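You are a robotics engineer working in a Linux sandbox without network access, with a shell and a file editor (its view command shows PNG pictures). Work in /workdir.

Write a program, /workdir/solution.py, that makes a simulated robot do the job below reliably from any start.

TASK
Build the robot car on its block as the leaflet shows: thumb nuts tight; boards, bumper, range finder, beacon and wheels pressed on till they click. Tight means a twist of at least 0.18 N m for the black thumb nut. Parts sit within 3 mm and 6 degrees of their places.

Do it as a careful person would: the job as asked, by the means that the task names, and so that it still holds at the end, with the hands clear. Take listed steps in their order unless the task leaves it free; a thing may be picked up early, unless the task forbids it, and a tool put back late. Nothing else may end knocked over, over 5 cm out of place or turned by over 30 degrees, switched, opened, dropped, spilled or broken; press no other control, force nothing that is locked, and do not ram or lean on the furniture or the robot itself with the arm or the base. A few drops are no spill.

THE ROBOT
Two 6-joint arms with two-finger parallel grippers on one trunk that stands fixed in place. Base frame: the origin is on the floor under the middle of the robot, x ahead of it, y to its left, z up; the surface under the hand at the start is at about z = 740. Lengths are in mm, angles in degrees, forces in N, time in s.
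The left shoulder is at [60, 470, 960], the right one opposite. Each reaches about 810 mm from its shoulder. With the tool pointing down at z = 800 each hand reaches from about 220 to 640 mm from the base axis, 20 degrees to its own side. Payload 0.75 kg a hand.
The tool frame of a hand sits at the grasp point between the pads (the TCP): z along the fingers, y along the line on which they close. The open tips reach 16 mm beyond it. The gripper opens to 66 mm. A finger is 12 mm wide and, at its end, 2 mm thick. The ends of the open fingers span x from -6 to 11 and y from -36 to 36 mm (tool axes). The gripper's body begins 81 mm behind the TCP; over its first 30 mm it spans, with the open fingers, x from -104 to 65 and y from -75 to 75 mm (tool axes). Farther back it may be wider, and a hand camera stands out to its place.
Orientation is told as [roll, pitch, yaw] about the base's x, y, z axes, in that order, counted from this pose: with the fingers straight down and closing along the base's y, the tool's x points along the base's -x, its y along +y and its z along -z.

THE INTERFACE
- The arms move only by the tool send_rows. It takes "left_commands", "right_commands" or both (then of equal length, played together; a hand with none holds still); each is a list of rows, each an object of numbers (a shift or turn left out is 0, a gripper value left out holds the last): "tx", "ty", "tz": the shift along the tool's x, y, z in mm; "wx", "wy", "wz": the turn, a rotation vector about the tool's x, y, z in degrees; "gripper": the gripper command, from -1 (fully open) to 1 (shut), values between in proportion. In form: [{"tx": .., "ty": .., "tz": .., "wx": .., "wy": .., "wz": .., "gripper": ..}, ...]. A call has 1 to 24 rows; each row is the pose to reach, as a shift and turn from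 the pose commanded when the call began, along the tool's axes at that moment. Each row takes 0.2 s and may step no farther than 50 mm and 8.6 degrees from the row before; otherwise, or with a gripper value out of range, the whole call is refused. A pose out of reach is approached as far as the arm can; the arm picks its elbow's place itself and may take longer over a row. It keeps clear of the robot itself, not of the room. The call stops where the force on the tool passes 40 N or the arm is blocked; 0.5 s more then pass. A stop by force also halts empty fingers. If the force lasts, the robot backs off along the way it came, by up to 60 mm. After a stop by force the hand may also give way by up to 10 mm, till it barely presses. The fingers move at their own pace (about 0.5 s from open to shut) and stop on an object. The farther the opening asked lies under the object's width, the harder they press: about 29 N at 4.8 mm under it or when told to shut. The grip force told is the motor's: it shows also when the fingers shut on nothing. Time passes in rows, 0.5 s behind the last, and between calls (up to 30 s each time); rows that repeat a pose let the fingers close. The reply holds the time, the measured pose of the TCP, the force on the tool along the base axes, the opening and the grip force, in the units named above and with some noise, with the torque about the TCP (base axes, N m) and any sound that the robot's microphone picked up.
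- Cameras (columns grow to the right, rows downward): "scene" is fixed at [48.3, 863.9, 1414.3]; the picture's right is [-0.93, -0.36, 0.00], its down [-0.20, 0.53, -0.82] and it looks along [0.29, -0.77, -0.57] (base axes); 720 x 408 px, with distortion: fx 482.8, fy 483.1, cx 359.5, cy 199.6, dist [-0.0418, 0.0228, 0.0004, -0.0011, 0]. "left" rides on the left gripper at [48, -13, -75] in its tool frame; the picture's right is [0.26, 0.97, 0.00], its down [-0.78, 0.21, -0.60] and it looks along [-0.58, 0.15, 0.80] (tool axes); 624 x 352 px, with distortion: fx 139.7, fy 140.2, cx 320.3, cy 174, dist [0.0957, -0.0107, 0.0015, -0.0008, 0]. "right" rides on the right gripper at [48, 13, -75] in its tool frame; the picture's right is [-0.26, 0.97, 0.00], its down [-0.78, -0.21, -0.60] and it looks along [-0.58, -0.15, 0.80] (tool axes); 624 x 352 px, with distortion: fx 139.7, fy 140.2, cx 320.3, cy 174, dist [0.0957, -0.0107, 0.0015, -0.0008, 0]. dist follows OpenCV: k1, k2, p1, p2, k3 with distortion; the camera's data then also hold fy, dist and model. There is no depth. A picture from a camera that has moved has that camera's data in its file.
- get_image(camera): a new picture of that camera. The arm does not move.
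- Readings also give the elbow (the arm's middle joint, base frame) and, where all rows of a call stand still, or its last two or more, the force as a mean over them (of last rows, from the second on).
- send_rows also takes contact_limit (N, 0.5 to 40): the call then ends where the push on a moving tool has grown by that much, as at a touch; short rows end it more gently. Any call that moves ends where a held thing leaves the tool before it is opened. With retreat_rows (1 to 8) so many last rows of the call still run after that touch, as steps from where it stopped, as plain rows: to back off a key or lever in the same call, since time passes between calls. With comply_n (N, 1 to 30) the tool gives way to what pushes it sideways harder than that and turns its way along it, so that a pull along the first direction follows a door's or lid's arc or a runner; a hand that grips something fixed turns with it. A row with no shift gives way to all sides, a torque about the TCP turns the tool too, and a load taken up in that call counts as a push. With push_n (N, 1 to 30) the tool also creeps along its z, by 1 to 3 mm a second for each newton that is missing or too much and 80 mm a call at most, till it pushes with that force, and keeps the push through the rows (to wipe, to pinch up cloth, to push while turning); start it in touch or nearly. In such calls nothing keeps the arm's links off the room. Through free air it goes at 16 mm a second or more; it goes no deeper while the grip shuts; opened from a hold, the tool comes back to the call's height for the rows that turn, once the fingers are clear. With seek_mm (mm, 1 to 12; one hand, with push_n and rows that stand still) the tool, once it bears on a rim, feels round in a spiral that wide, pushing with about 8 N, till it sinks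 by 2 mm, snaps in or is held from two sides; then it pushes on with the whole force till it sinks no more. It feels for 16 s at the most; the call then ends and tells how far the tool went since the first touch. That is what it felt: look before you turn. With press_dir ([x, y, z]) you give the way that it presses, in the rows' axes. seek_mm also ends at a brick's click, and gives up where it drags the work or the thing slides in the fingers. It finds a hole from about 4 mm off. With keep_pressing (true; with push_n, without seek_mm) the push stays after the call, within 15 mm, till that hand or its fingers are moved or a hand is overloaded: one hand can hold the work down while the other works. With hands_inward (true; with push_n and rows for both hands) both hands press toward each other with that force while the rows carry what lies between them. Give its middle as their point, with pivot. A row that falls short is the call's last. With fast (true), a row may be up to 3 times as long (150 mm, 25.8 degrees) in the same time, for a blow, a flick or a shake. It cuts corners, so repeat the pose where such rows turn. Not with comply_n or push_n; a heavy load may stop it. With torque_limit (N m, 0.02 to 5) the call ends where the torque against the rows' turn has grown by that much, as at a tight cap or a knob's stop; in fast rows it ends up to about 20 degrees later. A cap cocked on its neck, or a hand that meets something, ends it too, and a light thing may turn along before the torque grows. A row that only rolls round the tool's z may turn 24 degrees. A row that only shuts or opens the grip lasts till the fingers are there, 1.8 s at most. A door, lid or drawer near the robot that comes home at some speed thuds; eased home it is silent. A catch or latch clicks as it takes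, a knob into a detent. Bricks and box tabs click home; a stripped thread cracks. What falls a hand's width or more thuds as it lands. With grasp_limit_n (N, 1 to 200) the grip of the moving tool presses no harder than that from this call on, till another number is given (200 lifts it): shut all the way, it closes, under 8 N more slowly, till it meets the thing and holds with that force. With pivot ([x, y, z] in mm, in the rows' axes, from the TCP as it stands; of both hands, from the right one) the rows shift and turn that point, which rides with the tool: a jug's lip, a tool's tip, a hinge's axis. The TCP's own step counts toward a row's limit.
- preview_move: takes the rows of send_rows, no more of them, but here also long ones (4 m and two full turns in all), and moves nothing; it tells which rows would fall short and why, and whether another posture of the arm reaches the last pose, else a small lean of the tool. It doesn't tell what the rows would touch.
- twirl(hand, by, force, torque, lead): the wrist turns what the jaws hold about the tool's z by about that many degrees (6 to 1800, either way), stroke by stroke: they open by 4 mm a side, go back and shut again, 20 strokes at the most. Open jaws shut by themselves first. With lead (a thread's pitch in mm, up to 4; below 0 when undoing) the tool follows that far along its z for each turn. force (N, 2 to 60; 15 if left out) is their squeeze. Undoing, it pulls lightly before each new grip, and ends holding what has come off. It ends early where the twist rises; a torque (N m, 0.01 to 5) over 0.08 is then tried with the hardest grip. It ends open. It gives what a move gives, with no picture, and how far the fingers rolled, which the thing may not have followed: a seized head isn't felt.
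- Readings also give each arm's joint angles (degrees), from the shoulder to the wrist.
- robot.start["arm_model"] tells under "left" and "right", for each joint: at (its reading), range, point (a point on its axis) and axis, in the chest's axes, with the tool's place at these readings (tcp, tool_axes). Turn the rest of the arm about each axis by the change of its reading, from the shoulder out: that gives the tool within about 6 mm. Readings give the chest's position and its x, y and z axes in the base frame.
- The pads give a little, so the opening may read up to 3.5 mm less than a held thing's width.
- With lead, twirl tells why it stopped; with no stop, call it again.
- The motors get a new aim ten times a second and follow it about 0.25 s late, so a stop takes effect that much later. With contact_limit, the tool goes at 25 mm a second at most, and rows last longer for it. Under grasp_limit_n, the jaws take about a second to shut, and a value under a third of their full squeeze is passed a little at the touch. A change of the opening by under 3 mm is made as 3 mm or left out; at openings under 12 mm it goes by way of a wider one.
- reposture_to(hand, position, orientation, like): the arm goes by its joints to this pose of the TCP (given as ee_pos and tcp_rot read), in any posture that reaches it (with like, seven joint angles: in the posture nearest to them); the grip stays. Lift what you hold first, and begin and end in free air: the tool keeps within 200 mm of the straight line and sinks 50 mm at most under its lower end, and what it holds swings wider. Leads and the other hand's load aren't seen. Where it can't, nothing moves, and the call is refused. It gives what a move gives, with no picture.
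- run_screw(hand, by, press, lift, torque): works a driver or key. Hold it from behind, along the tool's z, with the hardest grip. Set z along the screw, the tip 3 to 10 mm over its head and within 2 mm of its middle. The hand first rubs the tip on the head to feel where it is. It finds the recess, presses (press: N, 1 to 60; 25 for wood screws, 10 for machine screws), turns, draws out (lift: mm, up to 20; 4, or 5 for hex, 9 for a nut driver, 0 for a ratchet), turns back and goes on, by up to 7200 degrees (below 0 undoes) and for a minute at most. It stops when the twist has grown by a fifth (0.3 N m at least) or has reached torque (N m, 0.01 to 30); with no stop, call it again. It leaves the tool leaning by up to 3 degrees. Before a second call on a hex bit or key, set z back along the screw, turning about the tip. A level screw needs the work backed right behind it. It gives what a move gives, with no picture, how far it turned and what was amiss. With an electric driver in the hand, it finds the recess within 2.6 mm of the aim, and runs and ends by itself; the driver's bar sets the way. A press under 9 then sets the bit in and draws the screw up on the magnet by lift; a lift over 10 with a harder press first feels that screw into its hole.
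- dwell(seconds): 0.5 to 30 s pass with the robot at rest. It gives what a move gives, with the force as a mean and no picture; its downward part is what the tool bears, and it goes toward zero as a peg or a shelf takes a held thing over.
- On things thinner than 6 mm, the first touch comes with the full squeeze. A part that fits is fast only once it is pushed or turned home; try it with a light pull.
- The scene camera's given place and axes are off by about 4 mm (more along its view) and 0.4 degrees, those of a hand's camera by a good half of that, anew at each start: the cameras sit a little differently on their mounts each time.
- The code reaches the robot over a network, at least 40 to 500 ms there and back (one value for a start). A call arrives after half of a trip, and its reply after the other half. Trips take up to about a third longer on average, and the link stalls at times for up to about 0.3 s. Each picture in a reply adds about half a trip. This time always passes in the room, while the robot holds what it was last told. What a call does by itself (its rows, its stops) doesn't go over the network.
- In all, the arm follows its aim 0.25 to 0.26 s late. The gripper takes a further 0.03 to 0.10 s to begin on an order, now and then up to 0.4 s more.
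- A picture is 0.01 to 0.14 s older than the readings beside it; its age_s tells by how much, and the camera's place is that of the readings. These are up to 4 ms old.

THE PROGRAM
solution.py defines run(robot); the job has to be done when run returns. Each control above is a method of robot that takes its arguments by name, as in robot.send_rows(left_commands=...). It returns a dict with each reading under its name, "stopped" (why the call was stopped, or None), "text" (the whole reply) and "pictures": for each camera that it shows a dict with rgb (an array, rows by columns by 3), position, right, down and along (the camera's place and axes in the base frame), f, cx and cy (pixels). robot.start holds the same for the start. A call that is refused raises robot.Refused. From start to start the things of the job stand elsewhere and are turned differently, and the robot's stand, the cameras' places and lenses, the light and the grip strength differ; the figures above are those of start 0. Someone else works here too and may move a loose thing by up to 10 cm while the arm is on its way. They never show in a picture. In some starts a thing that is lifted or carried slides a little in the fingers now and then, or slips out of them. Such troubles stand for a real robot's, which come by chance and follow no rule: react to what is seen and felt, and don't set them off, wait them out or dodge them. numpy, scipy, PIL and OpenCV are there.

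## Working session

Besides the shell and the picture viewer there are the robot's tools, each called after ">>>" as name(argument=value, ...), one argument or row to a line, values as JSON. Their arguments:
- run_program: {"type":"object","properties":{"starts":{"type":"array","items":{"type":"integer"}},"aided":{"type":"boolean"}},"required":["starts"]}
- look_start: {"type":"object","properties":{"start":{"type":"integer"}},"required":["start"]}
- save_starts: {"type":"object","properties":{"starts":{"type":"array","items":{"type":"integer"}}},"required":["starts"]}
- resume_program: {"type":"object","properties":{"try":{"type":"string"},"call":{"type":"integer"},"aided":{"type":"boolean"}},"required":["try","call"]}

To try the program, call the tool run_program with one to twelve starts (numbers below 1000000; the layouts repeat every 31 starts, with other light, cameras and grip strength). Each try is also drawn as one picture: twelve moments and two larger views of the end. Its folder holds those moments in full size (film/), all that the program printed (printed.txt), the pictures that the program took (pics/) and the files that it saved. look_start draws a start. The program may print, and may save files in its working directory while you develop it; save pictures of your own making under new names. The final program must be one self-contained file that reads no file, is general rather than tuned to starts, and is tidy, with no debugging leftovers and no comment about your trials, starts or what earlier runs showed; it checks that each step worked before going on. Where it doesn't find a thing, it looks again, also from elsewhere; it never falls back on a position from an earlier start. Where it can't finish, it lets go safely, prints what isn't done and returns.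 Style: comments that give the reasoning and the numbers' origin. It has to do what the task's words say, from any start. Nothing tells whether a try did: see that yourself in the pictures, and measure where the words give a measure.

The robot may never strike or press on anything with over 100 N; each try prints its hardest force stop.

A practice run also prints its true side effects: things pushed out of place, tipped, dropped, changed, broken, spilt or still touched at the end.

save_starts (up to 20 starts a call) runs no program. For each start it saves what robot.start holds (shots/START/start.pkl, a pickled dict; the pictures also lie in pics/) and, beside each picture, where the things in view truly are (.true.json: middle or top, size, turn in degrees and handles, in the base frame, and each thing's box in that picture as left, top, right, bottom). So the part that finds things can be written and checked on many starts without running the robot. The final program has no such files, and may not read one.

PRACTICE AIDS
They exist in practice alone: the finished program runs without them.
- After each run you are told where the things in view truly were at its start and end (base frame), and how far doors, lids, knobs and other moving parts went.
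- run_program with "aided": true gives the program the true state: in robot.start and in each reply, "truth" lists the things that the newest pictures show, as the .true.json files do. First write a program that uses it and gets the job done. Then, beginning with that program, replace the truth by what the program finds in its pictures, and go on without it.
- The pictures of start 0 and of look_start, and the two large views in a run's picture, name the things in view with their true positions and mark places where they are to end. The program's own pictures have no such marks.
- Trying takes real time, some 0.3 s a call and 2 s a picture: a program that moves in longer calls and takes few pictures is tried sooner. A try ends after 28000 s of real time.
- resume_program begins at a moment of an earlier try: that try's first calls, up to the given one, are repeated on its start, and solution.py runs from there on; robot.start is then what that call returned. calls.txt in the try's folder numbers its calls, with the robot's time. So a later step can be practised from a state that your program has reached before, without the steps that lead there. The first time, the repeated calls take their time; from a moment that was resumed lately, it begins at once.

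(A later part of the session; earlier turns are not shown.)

```bash
cd /workdir && cat src/f_kit.py src/g_bench.py
```

```text
# ----------------------------------------------------------------------------------------------
# The parts: their places in the car and where they can be gripped.
# ----------------------------------------------------------------------------------------------

CHASSIS_TOP = 783.8
DECK_TOP = 44.5
ON_BACK = turn(Y * -90)
PINCH = np.array([2.6, 0.0, 14.0])      # the middle of the fingertips' faces, in the tool's axes


# Points of a fingertip's face that are 2.5 mm or more from its end.
PAD = grid((-1.5, 2.6, 6.8), [0], (13.5, 11, 8))
# The jaws needn't meet a part square to its faces: 12 degrees of slant along the closing line bring the
# wrist 45 mm nearer to the shoulder, or out of a neighbour's way. A hard part turns half way back.
SLANTS = (0, 6, -6, 12, -12)


class Grip:
    """A pose of the tool in a part's frame as it comes and once the jaws are shut, the width held there
    and the opening to come with. Some grips only serve to fetch a part: held far from its middle, it
    would turn in the jaws when it meets a rim. In a rough one it may turn even as they shut."""

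    def __init__(self, T, width, spare, cost, slant=0, kept=1.0, fetch=False, rough=False):
        self.T, self.shut = T, T @ pose(PINCH, turn(X * slant * (kept - 1))) @ pose(-PINCH)
        self.width, self.opening = width, min(width + spare, FULLY_OPEN)
        self.cost, self.slant, self.fetch, self.rough = cost, abs(slant), fetch or rough, rough


def pinches(axis, width, places, spare=14.0, cost=0.0, slants=SLANTS, kept=0.5, fetch=False):
    """All grips that close along an axis on one of these places; the first place is the best."""
    grips = []
    for y, angle, slant in itertools.product((axis, -axis), range(0, 360, 6), slants):
        z = turn(axis * angle) @ (Y if axis[2] else Z)
        R = np.c_[np.cross(y, z), y, z] @ turn(X * slant)
        grips += [Grip(pose(place - R @ PINCH, R), width / np.cos(np.radians(slant)), spare,
                       cost + 0.04 * norm(np.subtract(place, places[0])) + abs(slant) / 4, slant, kept, fetch)
                  for place in places]
    return grips


def fetches(axis, width, *places):
    return pinches(axis, width, places, cost=1.3, slants=SLANTS[:3], fetch=True)


def overturn(height):
    return pose(Z * height, turn(X * 180))


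class Part(Node):
    """seat is its place on the chassis, and entry how far out of that it meets its guides or stud.
    It looks the same every period degrees about its axis (0: it is round). push is the most that it
    gets to make it click, and thread how far it is screwed down, at 1 mm a turn. lying is how it is
    turned when it lies on the table as it came. After the half turn alike, only details tell it from
    itself; a reversible part is the same either way up."""

    def __init__(self, name, solids, seat, entry, grips, period=360, axis=Z, push=0, thread=0, lying=np.eye(3),
                 alike=None, reversible=False):
        super().__init__(name, np.eye(4), solids)
        self.seat, self.entry, self.period, self.axis = flat(*seat), entry, period, axis
        self.grips = [copy.copy(grip) for grip in grips if self.pinched(grip.T, grip.width)]
        self.push, self.thread, self.lying, self.alike, self.reversible = push, thread, lying, alike, reversible
        self.out = axis if axis[2] else axis * np.sign(seat[1])      # the way in which it would come off
        self.skin, self.weight = surface(solids, 90), surface(solids, 1500)[0].mean(0)
        self.size, self.reach = np.sqrt(self.skin[3] * len(self.skin[0])), np.abs(self.corners[:, :2]).max()
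        self.found = self.fitted = False
        self.grip = None
        # How sure it is that it doesn't lie turned by alike. The kit isn't laid out upside down.
        self.votes = np.inf if alike is not None and alike[2, 2] < 0 else 0.0

    def pinched(self, tool, width):
        """Whether both fingertips bear on it, with the tool at this pose in its frame."""
        pads = apply(tool, np.vstack([PAD + Y * s * (width / 2 - 1) for s in SIDES]))
        return distance(self.solids, pads).reshape(2, -1).min(1).max() < 0.5

    def distrust(self, grip):
        """Make this grip dearer, and those like it or like its mirror image."""
        for other in self.grips:
            other.cost += 1.5 * (np.abs(np.abs(other.T[:3, 1:3]) - np.abs(grip.T[:3, 1:3])).max() < 0.2)

    def resting(self, R):
        """Its pose when it lies on the table, turned by R, with its middle over the origin."""
        return pose((*-(R @ self.middle)[:2], TABLE_TOP - (self.corners @ R[2]).min()), R)

    def raised(self):
        """How high it is over the table."""
        return apply(self.world(), self.corners)[:, 2].min() - TABLE_TOP

    def twins(self, T):
        return [T @ pose(R=turn(self.axis * angle)) for angle in range(0, 360, self.period or 12)]

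    def twin(self, T, like):
        return min(self.twins(T), key=lambda twin: norm(turn_of(inverse(twin) @ like)))

    def levelled(self, T):
        """The same pose, told so that the grips suit it: they close along the y of a round part."""
        if self.reversible and T[2, 2] < -0.5:
            T = T @ overturn(self.low[2] + self.high[2])
        return T @ flat(0, 0, 0, heading(T[2, :3])) if self.axis[2] and not self.period else T

    def off(self, T):
        """By how many mm and degrees it is off a pose."""
        here = self.world()
        if not self.period:
            angle = np.degrees(np.arccos(min((here[:3, :3] @ self.axis) @ (T[:3, :3] @ self.axis), 1)))
        else:
            angle = norm(turn_of(inverse(self.twin(T, here)) @ here))
        return norm(self.centre() - apply(T, self.middle)), angle

    def unlike_turns(self, turns, known, differ):
        """Add to the known turns those that differ from all their twins."""
        for R in turns:
            if all(differ(R, twin[:3, :3]) for other in known for twin in self.twins(pose(R=other))):
                known.append(R)
        return known

    def overturns(self):
        """The quarter and half turns about its weight after which it isn't the same."""
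        turns = self.unlike_turns(Rotation.create_group("O").as_matrix(), [], lambda a, b: np.abs(a - b).max() > 0.3)
        return [pose(self.weight, R) @ pose(-self.weight) for R in turns]

    def rests(self):
        """The turns in which it can lie: as it came, and on the faces of its hull from which it takes
        a tilt of 4 degrees to topple it, the steadiest first."""
        faces = []
        for *down, _ in np.unique(ConvexHull(self.corners).equations.round(2), axis=0):
            R = Rotation.align_vectors(-Z, down)[0].as_matrix()
            points = (self.corners - self.weight) @ R.T
            sole = ConvexHull(points[points[:, 2] < points[:, 2].min() + 0.6, :2], qhull_options="QJ")
            faces.append((np.degrees(np.arctan(sole.equations[:, 2].max() / points[:, 2].min())), R))
        steady = [self.levelled(pose(R=R))[:3, :3] for tilt, R in sorted(faces, key=lambda face: -face[0]) if tilt > 4]
        return self.unlike_turns(steady, [self.lying], lambda a, b: a[2] @ b[2] < 0.97)

    def nearest_rest(self):
        """Its turn if it lay on the nearest of these faces, and how many degrees that is off."""
        R = self.world()[:3, :3]
        up = max((T[2, :3] for rest in self.rests for T in self.twins(pose(R=rest))), key=lambda up: up @ R[2])
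        tilt = Rotation.align_vectors(Z, R @ up)[0]
        return tilt.as_matrix() @ R, np.degrees(tilt.magnitude())


def kit():
    """In the leaflet's order."""
    motor = (pinches(Y, 18.2, [(4, 0, 14), (9, 0, 16), (-9, 0, 14), (-20, 0, 13.5), (-27, 0, 14.5), (28, 0, 17)])
             + pinches(Z, 21.6, [(6, 0, 11)], cost=1, slants=[0]) + fetches(Y, 18.2, (28, 0, 4.6), (-27, 0, 7.5)))
    nut = pinches(Y, 25.4, [(0, 0, 10)], slants=[0]) + pinches(Y, 25.4, [(0, 0, 7.5)], cost=1, slants=[0], fetch=True)
    # The jaws don't go round a wheel that lies flat, but they do go round a chord of it.
    wheel = pinches(Y, 25.4, [(0, 0, 27), (0, 0, 29.5)], kept=0.9) + fetches(X, 57, (0, 0, 19), (0, 4, 19), (0, -4, 19))
    # The deck is wider than the jaws. They take the range finder's guides, which lie nearly in line
    # with its weight, and as low down as the lean allows: the guides are only 5 mm high.
    # The camera has to be on the outer side, or the deck would hide the car from it.
    deck = [grip for grip in pinches(X, 22.1, grid([-102.55], (13.2, -13.2), (7.1, 7.7, 8.3, 8.9)), spare=8,
                                     slants=[0])
            if grip.T[1, 0] * apply(grip.T, PINCH)[1] > 0]
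    for grip in deck:
        grip.cost = apply(grip.T, PINCH)[2] - 7.1 + 20 * abs(grip.T[1, 2])      # leaning, it holds badly
    return [
        Part("left motor", motor_model(1), (57.65, 42, 0), 8, motor, alike=overturn(21.6)),
        Part("right motor", motor_model(-1), (57.65, -42, 0), 8, motor, alike=overturn(21.6)),
        Part("cell pack", cells_model(), (5, 0, 0), 9, pinches(X, 29.6, grid([0], (0, 10, -10, 20, -20), [17]))
             + pinches(Y, 57.8, [(0, 0, 17)], cost=1) + pinches(Z, 29.6, [(0, 0, 15)], cost=1), 180),
        Part("motor clamp", clamp_model(), (75, 0, 17), 40,
             pinches(X, 22.4, grid([0], (0, 12, -12, 24, -24), (5.5, 7))) + fetches(X, 22.4, (0, 42, 7.5), (0, -42, 7.5))
             + [grip for s in SIDES for grip in pinches(Y, 23.8, grid([0], [s * 28], (14.5, 16.5)), cost=2)], 180),
        Part("bumper", bumper_model(), (-102, 0, 0), 5, pinches(X, 17.5, grid([-2], (0, 12, -12), [13]))
             + fetches(X, 17.5, *grid([-2], (28, -28, 42, -42), [13])) + fetches(Z, 19.8, *grid([0], (0, 14, -14), [10]))
             + fetches(Z, 13.2, *grid([0], (32, -32), [13.2])), push=33),
        Part("driver board", driver_model(), (-41, 0, 0), 6, pinches(X, 43, grid([0], [0], (4, 5.5)))
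             + pinches(Y, 43, grid([0], [0], (4, 5.5))), push=25),
        Part("long spacer", spacer_model(40), (-75, 0, 0), 57, pinches(Y, 15.6, [(0, 0, 28), (0, 0, 20)], slants=[0])
             + fetches(Z, 40, (0, 0, 20), (3.5, 0, 20)), 0, reversible=True),
        Part("short spacer", spacer_model(13), (75, 0, 27), 30, pinches(Y, 15.6, [(0, 0, 7.5)], slants=[0])
             + fetches(Z, 13, (0, 0, 6.5), (3.5, 0, 6.5)), 0, reversible=True),
        Part("deck", deck_model(), (0, 0, 40), 17, deck),
        Part("front nut", nut_model(), (-75, 0, DECK_TOP), 12.5, nut, 0, thread=6),
        Part("rear nut", nut_model(), (75, 0, DECK_TOP), 12.5, nut, 0, thread=6),
        Part("controller board", controller_model(), (27.2, 0, DECK_TOP), 5,
             pinches(X, 60.6, grid([0], (0, 10, -10, 20, -20), (4.5, 6))) + fetches(X, 60.6, (0, 32, 5), (0, -32, 5)),
             push=21),
        Part("breadboard", breadboard_model(), (-35.85, 0, DECK_TOP), 5,
             pinches(X, 44, grid([0], (0, 6, -6, 12, -12), (5.5, 7))) + fetches(X, 44, *grid([0], (30, -30), (6, 4))),
             push=25, alike=flat(0, 0, 0, 180)),
        Part("battery", battery_model(), (101.15, 0, DECK_TOP), 18, pinches(Y, 26, [(0, 0, 32), (0, 0, 25), (0, 0, 39)])
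             + pinches(X, 17, [(0, 0, 32), (0, 0, 25)]), 180, alike=overturn(46.1)),
        Part("beacon", beacon_model(), (-74.8, -30, DECK_TOP), 5, pinches(Y, 16.2, [(0, 0, 20)]), 0,
             push=17, lying=ON_BACK),
        Part("range finder", finder_model(), (-104.05, 0, DECK_TOP), 5, pinches(Y, 44.8, [(2, 0, 18.2)]),
             push=21, lying=ON_BACK),
        Part("left wheel", wheel_model(), (78.7, 70, 11), 7, wheel, 0, Y, push=17),
        Part("right wheel", wheel_model(), (78.7, -70, 11), 7, wheel, 0, Y, push=17)]


# ----------------------------------------------------------------------------------------------
# The bench: calibrating both arms on the chassis and finding the parts.
# ----------------------------------------------------------------------------------------------

# Poses of the right hand as (place, lean, spin); the left hand mirrors them. From the overview the
# middle of the table shows clear of the fingers; the survey's views together cover its own half.
PARKED = ((280, -470, 1000), 0, 0)
OVERVIEW = ((400, -110, 975), 28, -55)
SURVEY = (((520, -200, 930), 0, -120), ((440, -440, 930), 0, -100), ((300, -220, 930), 0, 0),
          ((280, -120, 930), 0, 60), ((560, -80, 930), 35, 120), ((600, -360, 930), 35, 120),
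          ((440, -400, 930), 20, 120))
TABLE_AREA = (200, 800), (-580, 580)       # y from the chassis, which stands in the table's middle
AGREES = 0.2            # edges of the right model agree by 0.3 to 0.8, those of a wrong one by about 0.1
ON_TABLE = (6, 6, 0.3, 0.2, 0.2, 8)        # how a thing found on the table may be off: in x, y and yaw


def station(side, place, lean, spin):
    mirror = 1 if side == "right" else -1
    return leaning(side, np.multiply(place, (1, mirror, 1)), lean, spin * mirror)


class Bench:
    """What is known of the room. Its frame is the base's as the first arm reads it over the chassis."""

    def __init__(self, robot):
        self.arms = [Arm(robot, side) for side in ("right", "left")]
        self.table = Node("table", np.eye(4), [box((190, 920), (-620, 620), (700, TABLE_TOP), TABLE)])
        self.chassis = Node("chassis", np.eye(4), chassis_model())
        self.block = Node("block", np.eye(4), block_model(), self.chassis)
        self.studs = Node("studs", np.eye(4), stud_model(), self.chassis)
        self.leaflet = Node("leaflet", np.eye(4), leaflet_model())
        self.fixed = [self.table]
        self.unseen = [Node("shanks", np.eye(4), [rod((s * 75, 0), 3.1, (0, 44), LIGHT) for s in SIDES], self.chassis)]
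        self.parts = kit()
        self.deck, self.stand = self.part("deck"), Node("stand", np.eye(4), stand_model())
        self.breadboard = self.part("breadboard")

    def part(self, name):
        return next(p for p in self.parts if p.name == name)

    def known(self):
        return self.fixed + [p for p in self.parts if p.found]

    def with_last(self, node):
        """What is known, with this last: where it touches something, the edge then counts as its own."""
        return [other for other in self.known() if other is not node] + [node]

    def car(self):
        return [self.block, self.chassis] + [p for p in self.parts if p.fitted]

    def viewpoints(self, arm, target, away, spins, least_lean=0, beside=0):
        """For each spin the most upright pose, if any, from which the target shows just clear of the
        fingertips; it is farther away where there is no room. From beside it, the views differ more."""
        points = hand_points(FULLY_OPEN)[0]
        for spin in spins:
            for lean, farther in sorted(itertools.product(range(least_lean, 60, 5), (0, 30, 60)), key=sum):
                R = leaning(arm.side, target, lean, spin)[:3, :3]
                T = pose(target - R @ (35, -np.sign(arm.camera.T[1, 3]) * beside, away + farther), R)
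                if (arm.slack(T) > 5.5 and arm.over_platform(arm.joints(T), points) > 10
                        and clearance(self.known(), apply(T, points)) > 12):
                    yield T
                    break

    def adapt(self, arm, picture):
        """Learn a camera's colour cast from the table, and its mount and blur from the fingers."""
        e = Evidence(arm.view(picture), [self.table], arm.fingers)
        index, shows = e.pixels(apply(inverse(e.view.camera.T), lattice((300, 640), (-400, 400), 10) + Z * TABLE_TOP))
        arm.balance = arm.balance * TABLE / np.median(e.view.image.reshape(-1, 3)[index[shows]], 0)
        view = arm.view(picture)
        arm.camera.expect((4, 4, 6, 0.05, 0.05, 0.05))
        snap(view, arm.fingers, arm.fingers, arm.camera, grid(evenly(6, 2), evenly(6, 2), evenly(12, 2), [0], [0], [0]), 24)
        fit([view], arm.fingers, [arm.camera], arm.fingers, (12, 8, 5, 3))

        def likeness(blur):
            view.blur = blur
            best = np.sort(Edges(view, arm.fingers, arm.fingers, 2).correlation.max(1))
            return best[-len(best) // 3:].mean()

        arm.blur = max((0.7, 0.9, 1.2, 1.5, 1.9), key=likeness)

    def sight_car(self, arm, view, reaches=(6, 3), guess=None):
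        agreement = arm.sight(view, self.known() + arm.fingers, [], self.car(), reaches, guess)
        return agreement[self.chassis][0]

    def calibrate(self, arm):
        """Find the chassis, then look at it in different postures to part the joints' offsets."""
        place, lean, spin = OVERVIEW
        for shift in ((0, 0, 0), (-40, 30, 20), (40, -30, 0)):
            arm.follow(arm.arc(station(arm.side, np.add(place, shift), lean, spin)), width=FULLY_OPEN)
            picture = arm.look()
            self.adapt(arm, picture)
            view = arm.view(picture)
            score, T = search([Evidence(view, [self.table], arm.fingers)], surface(self.chassis.solids, 300),
                              [flat(0, 0, CHASSIS_TOP)], range(-12, 13, 6), lattice((420, 640), (-170, 170), 6))
            if T is None:
                continue
            if self.chassis not in self.fixed:
                self.chassis.T, self.table.T = flat(*T[:3, 3]), flat(0, T[1, 3], 0)
                self.fixed += [self.block, self.chassis, self.studs]
            # First by its outline alone: from far off, one guide would be taken for the next.
            outline = [self.block, Node("plate", np.eye(4), self.chassis.solids[:2], self.chassis)]
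            arm.sight(view, [self.table] + outline + arm.fingers, [], outline, (20, 20, 14, 10, 6),
                      self.chassis.T @ inverse(T) @ arm.tool.T)
            arm.covariance = np.diag(arm.UNKNOWN ** 2)      # that step was too long to be linear
            agreement = self.sight_car(arm, view, (6, 4, 3))
            note("chassis", arm.side, score, step_of(T), agreement, arm.error[:9], arm.blur)
            if agreement > 0.25:
                break
            arm.forget()
        else:
            raise Failed("the chassis wasn't found")
        if arm is self.arms[0]:                # the search's coarse place needn't stay in the frame
            self.chassis.T = shifted(self.chassis.T, -arm.error[6:9] * (1, 1, 0))
            arm.error[6:8] = 0
            arm.stand(arm.q, arm.width)
        evidence = [Evidence(view, self.known(), arm.fingers)]
        across = wrap(heading(self.chassis.T[:3, 3] - SHOULDERS[arm.side]) + 90, 180)
        return evidence + [self.glance(arm, T, (10, 6, 3))
                           for T in self.viewpoints(arm, self.chassis.T[:3, 3], 130, (-across, 180 - across))]

    def glance(self, arm, T=None, reaches=(5, 3)):
        if T is not None:
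            arm.follow(arm.arc(T), width=FULLY_OPEN)
        view, before = arm.view(), arm.tool.T
        agreement = self.sight_car(arm, view, reaches)
        note("glance", arm.side, agreement, step_of(inverse(before) @ arm.tool.T))
        return Evidence(view, self.known(), arm.fingers)

    def park(self, arm):
        arm.follow(arm.arc(station(arm.side, *PARKED)))

    def survey(self):
        evidence = []
        for arm in self.arms:
            arm.anchor()
        self.park(self.arms[1])
        for arm in self.arms:
            evidence += self.calibrate(arm)
            evidence += [self.glance(arm, station(arm.side, *s)) for s in SURVEY]
            self.park(arm)
        return evidence

    def fit_on_table(self, node, T, evidence, reaches=(5, 3), count=3):
        """Put a thing where a search saw it and fit it to the nearest pictures that show it."""
        node.T, node.parent = T, None
        node.expect(ON_TABLE, pose(node.centre()))
        return fit(showing(node, evidence)[:count], self.with_last(node), [node], [node], reaches)[node][0]

    def explain(self, node, evidence):
        for e in evidence:
            e.explain(self.known(), e.view.window([node], 4))

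    def find_leaflet(self, evidence):
        """Its lower edge is a line with bare table before it and at its ends, and none behind it."""
        cells = lattice((540, 900), (-540, 540), 6)
        odd = oddness(evidence, cells + Z * (TABLE_TOP + 2)).reshape(61, -1)
        behind = lattice((6, 30), (-204, 204), 12)
        bare = np.vstack([lattice((-18, -6), (-204, 204), 12), lattice((0, 12), (-246, -222), 6),
                          lattice((0, 12), (222, 246), 6)])
        shifts, best = lattice((620, 800), (-240, 240), 6), (0.3, None)
        for yaw in range(-24, 25, 2):
            at = [((shifts[:, None] + apply(flat(0, 0, 0, yaw), p) - cells[0]) / 6 + 0.5).astype(int) for p in (behind, bare)]
            inside, outside = (odd[i[..., 0].clip(0, 60), i[..., 1]].mean(1) for i in at)
            k = (inside - outside).argmax()
            best = max(best, (inside[k] - outside[k], flat(*shifts[k, :2], TABLE_TOP, yaw)), key=lambda b: b[0])
        if best[1] is not None:
            agreement = self.fit_on_table(self.leaflet, best[1], evidence, (10, 6, 4), 5)
            note("leaflet", best[0], agreement, step_of(best[1]), step_of(self.leaflet.T))
            self.fixed.append(self.leaflet)
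            self.explain(self.leaflet, evidence)

    def guess(self, part, evidence, shifts, R):
        """Search for a part that lies turned by R; returns its score and pose."""
        period = part.period if abs((R @ part.axis)[2]) > 0.9 else 360
        return search(evidence, part.skin, [part.resting(R)], range(0, period or 1, 15), shifts)

    def judge(self, part, T, evidence):
        """Fit a guess, and the same turned end for end. Returns the better one's agreement and pose.

        A wheel or the breadboard looks alike both ways from afar, so it is taken to face as it did.
        """
        faced, middle, fits = part.T[:3, :3] @ Y, pose(apply(T, part.middle)), []
        for start in (T, middle @ flat(0, 0, 0, 180) @ inverse(middle) @ T):
            if (part.axis[2] and part is not self.breadboard) or start[:3, 1] @ faced > -0.01 or abs(start[2, 1]) > 0.7:
                fits.append((self.fit_on_table(part, start, evidence), part.T))
        return max(fits, key=lambda f: f[0])

    def find_all(self, evidence):
        """What explains the most comes first, so that no small part is seen in a corner of a big one."""
        self.find_leaflet(evidence)
        shifts = {part: lattice(*TABLE_AREA, 5) + Y * self.chassis.T[1, 3] for part in self.parts}
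        shifts[self.deck] -= Z * self.stand.low[2]
        guesses, tries = {}, dict.fromkeys(self.parts, 4)
        while wanted := [p for p in self.parts if not p.found and tries[p]]:
            for part in wanted:
                if part not in guesses:
                    guesses[part] = self.guess(part, evidence, shifts[part], part.lying)
            part = max(wanted, key=lambda p: (guesses[p][0] - 0.15) * p.size)
            score, T = guesses.pop(part)
            if T is None:
                tries[part] = 0
                continue
            tries[part] -= 1
            part.T = np.eye(4)
            agreement, part.T = self.judge(part, T, evidence)
            note("find", part.name, score, agreement, part.centre().round(), round(heading(part.T[:3, 0])))
            if agreement > AGREES:
                part.found = True
                self.explain(part, evidence)
                guesses = {p: g for p, g in guesses.items() if g[1] is None
                           or norm(apply(g[1], p.middle) - part.centre()) > (p.size + part.size) / 2}
            else:
                shifts[part] = shifts[part][np.linalg.norm((shifts[part] - apply(T, part.middle))[:, :2], axis=1) > 20]
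        for kind in ("motor", "wheel"):                       # of a pair, each lies on its own side
            left, right = self.part("left " + kind), self.part("right " + kind)
            if left.found and right.found and left.centre()[1] < right.centre()[1]:
                left.T, right.T = right.T, left.T
        if self.deck.found:
            self.stand.T = self.deck.T.copy()
            self.fixed.append(self.stand)
```

```bash
cd /workdir && cat dev/harness.py dev/build.py tmp/full.py dev/s.sh dev/n.sh; cat dev/lib.py | head -150
```

```text
import pickle,time,os,sys
np.set_printoptions(suppress=True,linewidth=220,precision=2)
class Proxy:
    "counts and logs calls"
    def __init__(s,robot,n=0,verbose=False):
        s.robot,s.n,s.start,s.Refused,s.verbose,s.log=robot,n,robot.start,robot.Refused,verbose,open('log.txt','w')
    def __getattr__(s,name):
        def call(**kw):
            r=getattr(s.robot,name)(**kw);s.n+=1
            a={k:(len(v) if k.endswith('commands') else v) for k,v in kw.items()}
            print('####',s.n,name,a,'\n',r.get('text'),file=s.log,flush=True)
            return r
        return call
def _cls(n): return globals()[n]
def _new(n): c=globals()[n];return c.__new__(c)
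class _Named:
    pass
class Saver(pickle.Pickler):
    def persistent_id(s,o):
        if isinstance(o,Proxy): return 'robot'
        if (isinstance(o,type) or callable(o)) and globals().get(getattr(o,'__name__',''),None) is o and getattr(o,'__module__',None)==_cls.__module__: return 'g:'+o.__name__
class Loader(pickle.Unpickler):
    robot=None
    def persistent_load(s,p): return Loader.robot if p=='robot' else globals()[p[2:]]
def dump(o,f):
    with open(f,'wb') as h: Saver(h).dump(o)
def overlay(v,nodes,window=None,s=2,gamma=.75):
    window=window or (0,0,WIDTH,HEIGHT);l,t,r,b=window
    col,near,num,_=draw(v,nodes,window,s)
    im=cv2.resize(v.image[t:b,l:r],None,fx=s,fy=s,interpolation=cv2.INTER_CUBIC).clip(0,255);im=(255*(im/255)**gamma).astype(np.uint8)
    g=col.sum(2);e=np.zeros(g.shape,bool);e[:,1:]|=np.abs(np.diff(g,axis=1))>14;e[1:]|=np.abs(np.diff(g,axis=0))>14
    im[e]=(0.5*im[e]+0.5*np.array([255,40,255])).astype(np.uint8);return im
def note(*a):
    print(*[f'{x:.2f}' if isinstance(x,(float,np.floating)) else x for x in a],flush=True,file=NOTES)
NOTES=open('notes.txt','a') if 'runs' in os.getcwd() else sys.stdout
SHOW=[0]
def debug(b,arm,view,nodes,part,agreement,before,was):
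    n=getattr(arm.robot,'n',0);f=lambda v:'['+' '.join(f'{x:.1f}' for x in v)+']'
    ref=max((x for x in agreement if x is not part),key=lambda x:agreement[x][1])
    note(f'  #{n} see {agreement[part][0]:.2f}/{agreement[part][1]} {ref.name[:5]} {agreement[ref][0]:.2f} tool',f(step_of(inverse(before)@arm.tool.T)),'part',f(step_of(pose(-part.middle)@inverse(was)@part.T@pose(part.middle))))
    pickle.dump(dict(state(b),side=arm.side,part=part.name,image=view.image.astype(np.float16),extra=None),open(f'st{n}.pkl','wb'))
    l,t,r,bb=view.window([part],45)
    if r-l>8 and bb-t>8: cv2.imwrite(f'ov{n:04d}.jpg',overlay(view,nodes,(l,t,r,bb),3 if r-l<170 else 2)[...,::-1])
def state(b):
    nodes=[b.table,b.chassis,b.block,b.studs,b.leaflet,b.stand]+b.parts;nm=lambda n:None if n is None else n.name if n.name!='tool' else [a.side for a in b.arms if a.tool is n][0]
    plain=lambda o:{k:v for k,v in vars(o).items() if k in('T','found','fitted','votes','error','covariance','lag','lag_covariance','q','aim','width','balance','blur','told_mount','reply','clicked')}
    S=dict(nodes={n.name:(plain(n),nm(n.parent)) for n in nodes},fixed=[n.name for n in b.fixed],unseen=[(n.name,n.T,[s.corners for s in n.solids]) for n in b.unseen[1:]],arms=[(plain(a),a.camera.T,nm(a.held)) for a in b.arms])
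    for a in S['arms']: a[0]['reply']={k:v for k,v in a[0]['reply'].items() if k not in('pictures',)}
    return S
def restore(b,S):
    nodes={n.name:n for n in [b.table,b.chassis,b.block,b.studs,b.leaflet,b.stand]+b.parts};nodes.update({a.side:a.tool for a in b.arms});nodes[None]=None
    for k,(d,p) in S['nodes'].items(): d.pop('raised',0);vars(nodes[k]).update(d);nodes[k].parent=nodes[p]
    b.fixed=[nodes[k] for k in S['fixed']];b.unseen+=[Node(n,T,[Solid(c,DARK) for c in cs]) for n,T,cs in S['unseen']]
    for a,(d,C,h) in zip(b.arms,S['arms']): vars(a).update({k:v for k,v in d.items() if not k.startswith('lag') or d['lag'].ndim==1});a.camera.T=C;a.held=nodes[h];a.held and setattr(a.held,'grip',a.held.grips[0]);q=a.q;a.q=None;a.stand(q,a.width)
def checkpoint(b,what='',extra=None):
    n=b.arms[0].robot.n;S=state(b);S['extra']=extra;pickle.dump(S,open(f'cp{n}.pkl','wb'));note('== checkpoint',n,what)
def resumed(robot,run,n):
    import glob
    S=pickle.load(open(glob.glob(f'/workdir/runs/{run}*/cp{n}.pkl')[0],'rb'))
    robot=Proxy(robot,n);robot.start=pickle.load(open('/workdir/shots/0/start.pkl','rb'));b=Builder(robot);restore(b,S);b.extra=S['extra'];return b
def truth_of(b,name):
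    r=max((a.reply for a in b.arms),key=lambda r:r.get('time',0));t=r.get('truth') or []
    return [(x['centre'],x['yaw'],x.get('tilt')) for x in (t['things'] if isinstance(t,dict) else t) if name in x['name']]
_send=Arm.send
def send(a,aims,width=None,**kw):
    q0,a0=a.q.copy(),a.aim.copy();r=_send(a,aims,width,**kw)
    if 'runs' in os.getcwd():
        with open('moves.pkl','ab') as h: pickle.dump(dict(n=a.robot.n,side=a.side,q0=q0,a0=a0,aims=np.array(aims),q=a.q.copy(),lag=a.lag.copy(),F=a.reply[a.side+'_contact_force'],M=a.reply[a.side+'_wrist_torque'],t=a.reply['time'],held=a.held and a.held.name,stopped=r),h)
    return r
Arm.send=send
def moves(run):
    import glob
    o=[];h=open(glob.glob(f'/workdir/runs/{run}*')[0]+'/moves.pkl','rb')
    try:
        while 1: o.append(pickle.load(h))
    except EOFError: return o
def extra_text(r): return [l for l in r['text'].split('\n') if not l.startswith(('left_','right_','chest','time','left joints','right joints'))]
"""python dev/build.py [dev script]: joins src/* into solution.py; with a script, appends the dev harness and it."""
import glob,re,sys
s=''.join(open(f).read() for f in sorted(glob.glob('/workdir/src/*.py')))
s=re.sub(r'\bP\((-?[\d.]+)\)',r'\1',s)
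if len(sys.argv)>1: s+='\n\n'+open('/workdir/dev/harness.py').read()+'\n\n'+open(sys.argv[1]).read()
compile(s,'solution.py','exec');open('/workdir/solution.py','w').write(s);print(len(s.splitlines()),'lines')
_run=run
def run(robot):
    import traceback
    build=Builder.build
    def logged(b):
        try: build(b);note('DONE')
        except Exception as e: note('FAILED',e,'' if isinstance(e,Failed) else traceback.format_exc());raise
    Builder.build=logged
    _run(Proxy(robot))
#!/bin/bash
# summary of the runs with this prefix (default: newest)
p=${1:-$(ls /workdir/runs | tail -1 | cut -c1-3)}
for d in /workdir/runs/${p}*; do echo "== $(basename $d) $(grep checkpoint $d/notes.txt | tail -1)"; grep -E "TROUBLE|FAILED|DONE|SLID|^room|^travel|^twists|FLIP" $d/notes.txt | cut -c1-140
awk '/^peck/{n++} /^placed/{printf "%s:%d ", substr($2,1,5), n; n=0} END{print ""}' $d/notes.txt; done
#!/bin/bash
# notes of the newest (or given) run
d=$(ls -d /workdir/runs/${1}* | tail -1); cut -c1-${2:-170} $d/notes.txt; tail -5 $d/printed.txt 2>/dev/null | cut -c1-200
"offline: all of src in this namespace plus viewing helpers"
import glob,re,pickle,json,time,sys,os
P=lambda v:v
for f in sorted(glob.glob('/workdir/src/*.py')): exec(compile(open(f).read(),f,'exec'))
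exec(open('/workdir/dev/harness.py').read())
from PIL import Image
def load(f): return Loader(open(f,'rb')).load()
def label(im,t):
    im=np.ascontiguousarray(im);cv2.putText(im,str(t),(3,14),0,0.45,(255,255,0),1);return im
def sheet(ims,cols,fn='/workdir/tmp/a.png'):
    h=max(i.shape[0] for i in ims);w=max(i.shape[1] for i in ims);rows=-(-len(ims)//cols);o=np.zeros((rows*h,cols*w,3),np.uint8)
    for k,i in enumerate(ims): o[k//cols*h:k//cols*h+i.shape[0],k%cols*w:k%cols*w+i.shape[1]]=i
    Image.fromarray(o).save(fn)
def pictures(run,side=None):
    o=[]
    for f in sorted(glob.glob(f'{run}/pics/*.png')):
        n,s=os.path.basename(f)[:-4].split('_')[:2]
        if s=='scene' or (side and s!=side) or not os.path.exists(f[:-3]+'json'): continue
        p=json.load(open(f[:-3]+'json'));p['rgb']=np.array(Image.open(f).convert('RGB'));p['side']=s;p['n']=int(n);o.append(p)
    return o
def start_of(k):
    class R: start=pickle.load(open(f'/workdir/shots/{k}/start.pkl','rb'))
    return R
def see(a,p,w=66): a.stand(backward(a.side,camera_pose(p)@inverse(a.told_mount)),w)
def ovs(run,ns=None,cols=4,size=300):
    run=glob.glob(f'/workdir/runs/{run}*')[0];fs=sorted(glob.glob(run+'/ov*.jpg'));fs=[f for f in fs if ns is None or int(f[-8:-4]) in ns];ims=[]
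    for f in fs:
        im=np.array(Image.open(f));k=size/max(im.shape[:2]);ims.append(label(cv2.resize(im,None,fx=k,fy=k,interpolation=cv2.INTER_AREA),f[-8:-4]))
    sheet(ims,cols)
def offline(run,n):
    class R: start=Refused=None
    os.chdir('/workdir/tmp');b=resumed(R(),run,n);os.chdir('/workdir');return b
def why(b,p,end=True,top=3):
    obs=b.obstacles(p);ghost=Node('ghost',np.eye(4),p.solids)
    for a in b.arms:
        rows=[]
        for T in p.twins(b.seat(p) if end else p.world())[::3 if p.period==0 else 1]:
            tools=T@np.array([g.T for g in p.grips]);c=strain(a,tools,p.entry+HOVER if end else LIFT);ghost.T=T
            for k in np.nonzero(np.isfinite(c))[0]:
                g=p.grips[k];pts,m=hand_points(min(g.opening,g.width+RELEASE) if end else g.opening)
                sw=np.vstack([apply(backed(tools[k],by),pts) for by in (0,20,STANDOFF)])
                r=[(clearance([o],sw,np.tile(m,3),4.),o.name) for o in obs]+[(clearance([ghost],sw,0,4.),'own')]
                rows.append((min(r),np.degrees(np.arccos(-tools[k][2,2].clip(-1,1))),tools[k][2,0]>0,apply(g.T,PINCH),c[k]))
        rows.sort(key=lambda r:-r[0][0]);print(' ',p.name,'end' if end else 'start',a.side,len(rows),' '.join(f'[{r[0][0]:.1f} {r[0][1]} lean{r[1]:.0f} up{int(r[2])} {r[3].round()} c{r[4]:.1f}]' for r in rows[:top]))
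def shot(run,n):
    "Builder and View as they were at debug picture n"
    S=pickle.load(open(glob.glob(f'/workdir/runs/{run}*/st{n}.pkl')[0],'rb'))
    class R: start=pickle.load(open('/workdir/shots/0/start.pkl','rb'))
    b=Builder(R());restore(b,S);a=[x for x in b.arms if x.side==S['side']][0]
    v=a.view(R.start['pictures'][a.side]);v.image=S['image'].astype(np.float32);return b,a,v,b.part(S['part'])
def zoom(v,nodes,c,h,size=330,edges=True):
    T=v.camera.world();z=c-T[:3,3];z/=norm(z);x=np.cross(T[:3,1],z);x/=norm(x);y=np.cross(z,x)
    a=(np.arange(size)-size/2+.5)/size*2*h;A,B=np.meshgrid(a,a);uv=v.pixels(c+A[...,None]*x+B[...,None]*y).astype(np.float32)
    im=(255*(cv2.remap(v.image,uv,None,cv2.INTER_CUBIC).clip(0,255)/255)**.7).astype(np.uint8)
    l,t=np.maximum(uv.reshape(-1,2).min(0).astype(int)-2,0);r,b=np.minimum(uv.reshape(-1,2).max(0).astype(int)+3,(WIDTH,HEIGHT));col=draw(v,nodes,(l,t,r,b),4)[0]
    col=cv2.remap(col,(uv-np.float32([l,t])+.5)*4-.5,None,cv2.INTER_LINEAR).clip(0,255).astype(np.uint8)
    if edges: g=cv2.Canny(col,10,24)>0;im[g&(np.indices(g.shape).sum(0)%4<2)]=(255,0,255)
    return im
def dry(b):
    "make sends only record"
    b.sent=[]
    for a in b.arms:
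        def snd(aims,width=None,a=a,**k):
            b.sent.append((a.side,a.aim.copy(),np.array(aims)));a.aim=np.array(aims[-1]);a.stand(a.aim.copy(),a.width if width is None else width)
        a.send=snd
    return b
def shots(pat,name,held=None,fitted=False):
    o=[]
    for f in sorted(glob.glob(f'/workdir/runs/{pat}*/st*.pkl')):
        S=pickle.load(open(f,'rb'))
        if name in S['part'] and held in (None,any(a[2] for a in S['arms'])): o.append((f.split('/')[-2],int(f.split('st')[-1][:-4])))
    return o
def drawn(v,nodes,c,h,size=330):
    w=copy.copy(v);w.image=soften(draw(v,nodes)[0],2,.6);return zoom(w,[],c,h,size,False)
def evid(b,S):
    restore(b,S);a=[x for x in b.arms if x.side==S['side']][0]
    v=a.view(START.start['pictures'][a.side]);v.image=S['image'].astype(np.float32);return Evidence(v,b.known(),a.fingers)
START=start_of(0)
def drops(pat='05'):
    return sorted(glob.glob(f'/workdir/runs/{pat}*/drop*.pkl'),key=lambda f:(f.split('/')[-2],int(f.split('drop')[-1][:-4])))
def dropped(f):
    D=pickle.load(open(f,'rb'));b=Builder(START);far=[evid(b,S) for S in D['far']];close=[evid(b,S) for S in D['close']]
    return b,b.part(D['part']),far,close,D
def glanced(run,first,count):
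    "Builder and the evidence of so many glances from call first on"
    ns=sorted(n for n in (int(f.split('gl')[-1][:-4]) for f in glob.glob(f'/workdir/runs/{run}*/gl*.pkl')) if n>=first)[:count]
    b=Builder(START);return b,[evid(b,pickle.load(open(glob.glob(f'/workdir/runs/{run}*/gl{n}.pkl')[0],'rb'))) for n in ns],ns
```

```bash
cd /workdir && ls runs | tail -8; grep -n "" runs/052_start15/notes.txt | sed -n '/checkpoint.*bumper/,$p' | cut -c1-170 | head -70
```

```text
049_start12
049_start6
050_start13
050_start14
051_start13
051_start14
052_start13
052_start15
153:== checkpoint 222 bumper
154:leg driver board left 4.95 True lean [6, 6] [0.  0.  5.5] slant 0 
155:there? driver board 0.43 else 0.55 0.23 0.51 2.63
156:  #224 see 0.43/271 block 0.45 tool [0.1 -0.1 -0.3 -0.0 -0.0 0.0] part [0.0 0.1 -0.1 -0.0 -0.0 -0.1]
157:  #226 see 0.42/347 block 0.44 tool [0.0 0.1 -0.1 -0.0 0.0 -0.0] part [-0.1 0.2 -0.1 -0.0 0.0 0.2]
158:gripping driver board [-0.47 -0.45  0.36]
159:width 42.00 43.00
160:  #230 see 0.41/405 block 0.45 tool [0.0 0.0 -0.0 -0.0 -0.0 -0.0] part [-0.3 -0.1 -0.3 0.5 0.7 0.3]
161:travel left 0.18 9.18 [356. 338. 780.] [462.  50. 822.]
162:  #233 see 0.18/374 cell  0.25 tool [-0.2 -0.1 0.1 0.0 0.0 -0.0] part [-0.0 0.0 -0.0 0.0 -0.0 -0.0]
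163:  #235 see 0.18/380 cell  0.27 tool [-0.1 0.1 -0.1 0.0 0.1 -0.0] part [0.1 -0.0 -0.0 0.0 0.1 -0.0]
164:peck [0 0 0] [-1.34 -0.24  0.23]
165:press 9 0 None [10.5, -10.3, 14.3]
166:press 13 1 None [11.4, -10.9, 17.7]
167:  #243 see 0.21/241 chass 0.14 tool [0.1 -0.8 0.3 0.1 0.0 0.0] part [-0.3 -0.7 0.0 -0.0 0.0 0.2]
168:placed driver board 0.21 else 0.24 0.03 0.18
169:== checkpoint 243 driver board
170:leg long spacer left 4.45 True lean [24, 24] [ 0.  0. 28.] slant 0 
171:there? long spacer 0.49 else 0.70 0.49 0.08 0.00
172:  #246 see 0.47/62 block 0.43 tool [0.3 1.0 0.6 0.3 0.1 -0.0] part [0.7 -0.5 -0.0 0.0 0.0 -0.0]
173:  #248 see 0.48/76 block 0.39 tool [0.1 0.1 -0.0 -0.0 0.0 -0.0] part [0.1 0.1 -0.1 0.0 0.0 -0.0]
174:gripping long spacer [-1.34  0.19 -0.85]
175:width 14.00 15.60
176:  #255 see 0.50/75 block 0.37 tool [0.2 -0.1 0.2 0.0 0.0 -0.1] part [-0.1 0.2 -0.0 0.0 -0.2 -0.0]
177:  #257 see 0.51/53 chass 0.41 tool [1.2 1.0 -0.1 -0.1 0.1 0.2] part [0.0 0.0 -0.0 0.0 0.1 0.0]
178:  #259 see 0.42/53 bumpe 0.39 tool [0.1 0.1 0.1 -0.0 0.0 0.1] part [-0.0 -0.0 0.0 -0.0 -0.1 -0.0]
179:peck [0 0 0] [ 0.02 -0.35 48.02]
180:lowered 2.95
181:  #265 see 0.29/48 bumpe 0.22 tool [0.2 0.6 0.4 -0.0 0.1 0.0] part [0.0 0.4 0.0 -0.0 0.0 -0.0]
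182:placed long spacer 0.29 else 0.45 3.39 0.00
183:TROUBLE the long spacer sits 3 mm high and 0 degrees askew
184:glance left 0.24 [-0.96  0.48  0.34 -0.09 -0.21  0.03]
185:glance left 0.37 [ 1.24  0.03  0.06 -0.06  0.19 -0.07]
186:glance left 0.24 [-0.19 -1.29  0.49  0.23 -0.06  0.02]
187:glance left 0.17 [-0.95 -0.22  1.63 -0.03 -0.24 -0.03]
188:glance left 0.12 [ 1.    0.52  0.45 -0.    0.1   0.07]
189:glance left 0.15 [ 0.84 -0.23  0.75  0.21  0.1   0.13]
190:glance left 0.16 [-0.39 -1.53  0.88  0.17 -0.09 -0.08]
191:examine long spacer 0.15 0.05 0.03 [430.  47. 805.] [-0.5 -0.7  0.5]
192:examine long spacer 0.16 0.06 -0.08 [432.  47. 792.] [ 0.7 -0.7 -0.3]
193:examine long spacer 0.07 0.05 -0.00 [435.  48. 803.] [-0.7  0.7 -0.2]
194:examine long spacer 0.14 0.05 0.03 [430.  55. 806.] [-0.2 -0.6  0.8]
195:examine long spacer 0.13 0.22 0.05 [431.  48. 803.] [0. 0. 1.]
196:examine long spacer 0.16 0.07 0.02 [428.  43. 807.] [0.8 0.5 0.4]
197:examine long spacer 0.12 0.06 0.02 [430.  47. 804.] [-0.5 -0.9 -0. ]
198:examine long spacer 0.16 0.06 -0.01 [434.  47. 794.] [ 0.7 -0.7 -0. ]
199:examine long spacer 0.09 0.07 0.03 [434.  48. 801.] [-0.8  0.6 -0. ]
200:examine long spacer 0.09 0.07 0.01 [436.  45. 802.] [0.8 0.6 0. ]
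201:examine long spacer 0.13 0.23 0.07 [431.  48. 803.] [0. 0. 1.]
202:examine long spacer 0.07 0.06 0.02 [429.  44. 807.] [0.8 0.6 0. ]
203:lies long spacer False [432.  48. 807.] [ 0.18 -0.    0.98] 46.12
204:glance left 0.12 [-0.23 -0.84  0.43 -0.09 -0.13 -0.06]
205:glance left 0.11 [ 0.62  0.47  0.21 -0.03  0.09  0.13]
206:glance left 0.27 [ 1.88 -0.03 -0.14 -0.23  0.26  0.1 ]
207:glance left 0.16 [ 0.76  0.45 -0.56 -0.07  0.13  0.15]
208:examine long spacer 0.06 0.02 0.02 [535.  40. 779.] [-0.6  0.7  0.3]
209:examine long spacer 0.04 0.01 -0.02 [535.  40. 780.] [ 0.6  0.7 -0.3]
210:examine long spacer 0.01 0.02 0.04 [531.  37. 779.] [-0.2 -0.5  0.9]
211:examine long spacer 0.02 0.01 -0.04 [532.  34. 776.] [-0.1 -0.5 -0.9]
212:examine long spacer 0.04 0.03 0.04 [535.  39. 781.] [-0.5  0.3  0.8]
213:examine long spacer 0.07 0.01 -0.01 [534.  38. 778.] [ 1.   0.2 -0.1]
214:examine long spacer 0.06 0.00 0.03 [536.  39. 780.] [-0.7  0.7 -0. ]
215:examine long spacer 0.03 0.00 0.02 [537.  39. 781.] [0.7 0.7 0. ]
216:examine long spacer -0.00 0.09 -0.13 [529.  37. 776.] [0. 0. 1.]
217:examine long spacer 0.04 0.01 0.02 [535.  37. 777.] [0.3 1.  0. ]
218:examine long spacer 0.04 0.02 0.03 [534.  36. 777.] [-0.5  0.9 -0. ]
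219:examine long spacer 0.07 0.01 0.01 [533.  38. 778.] [ 1.   0.2 -0. ]
220:lies long spacer False [432.  48. 807.] [ 0.18 -0.    0.98] 46.12
221:glance left 0.13 [-1.02 -0.91 -0.79  0.18 -0.09 -0.05]
222:glance left 0.18 [ 0.57  1.21  0.45 -0.03  0.15  0.14]
```

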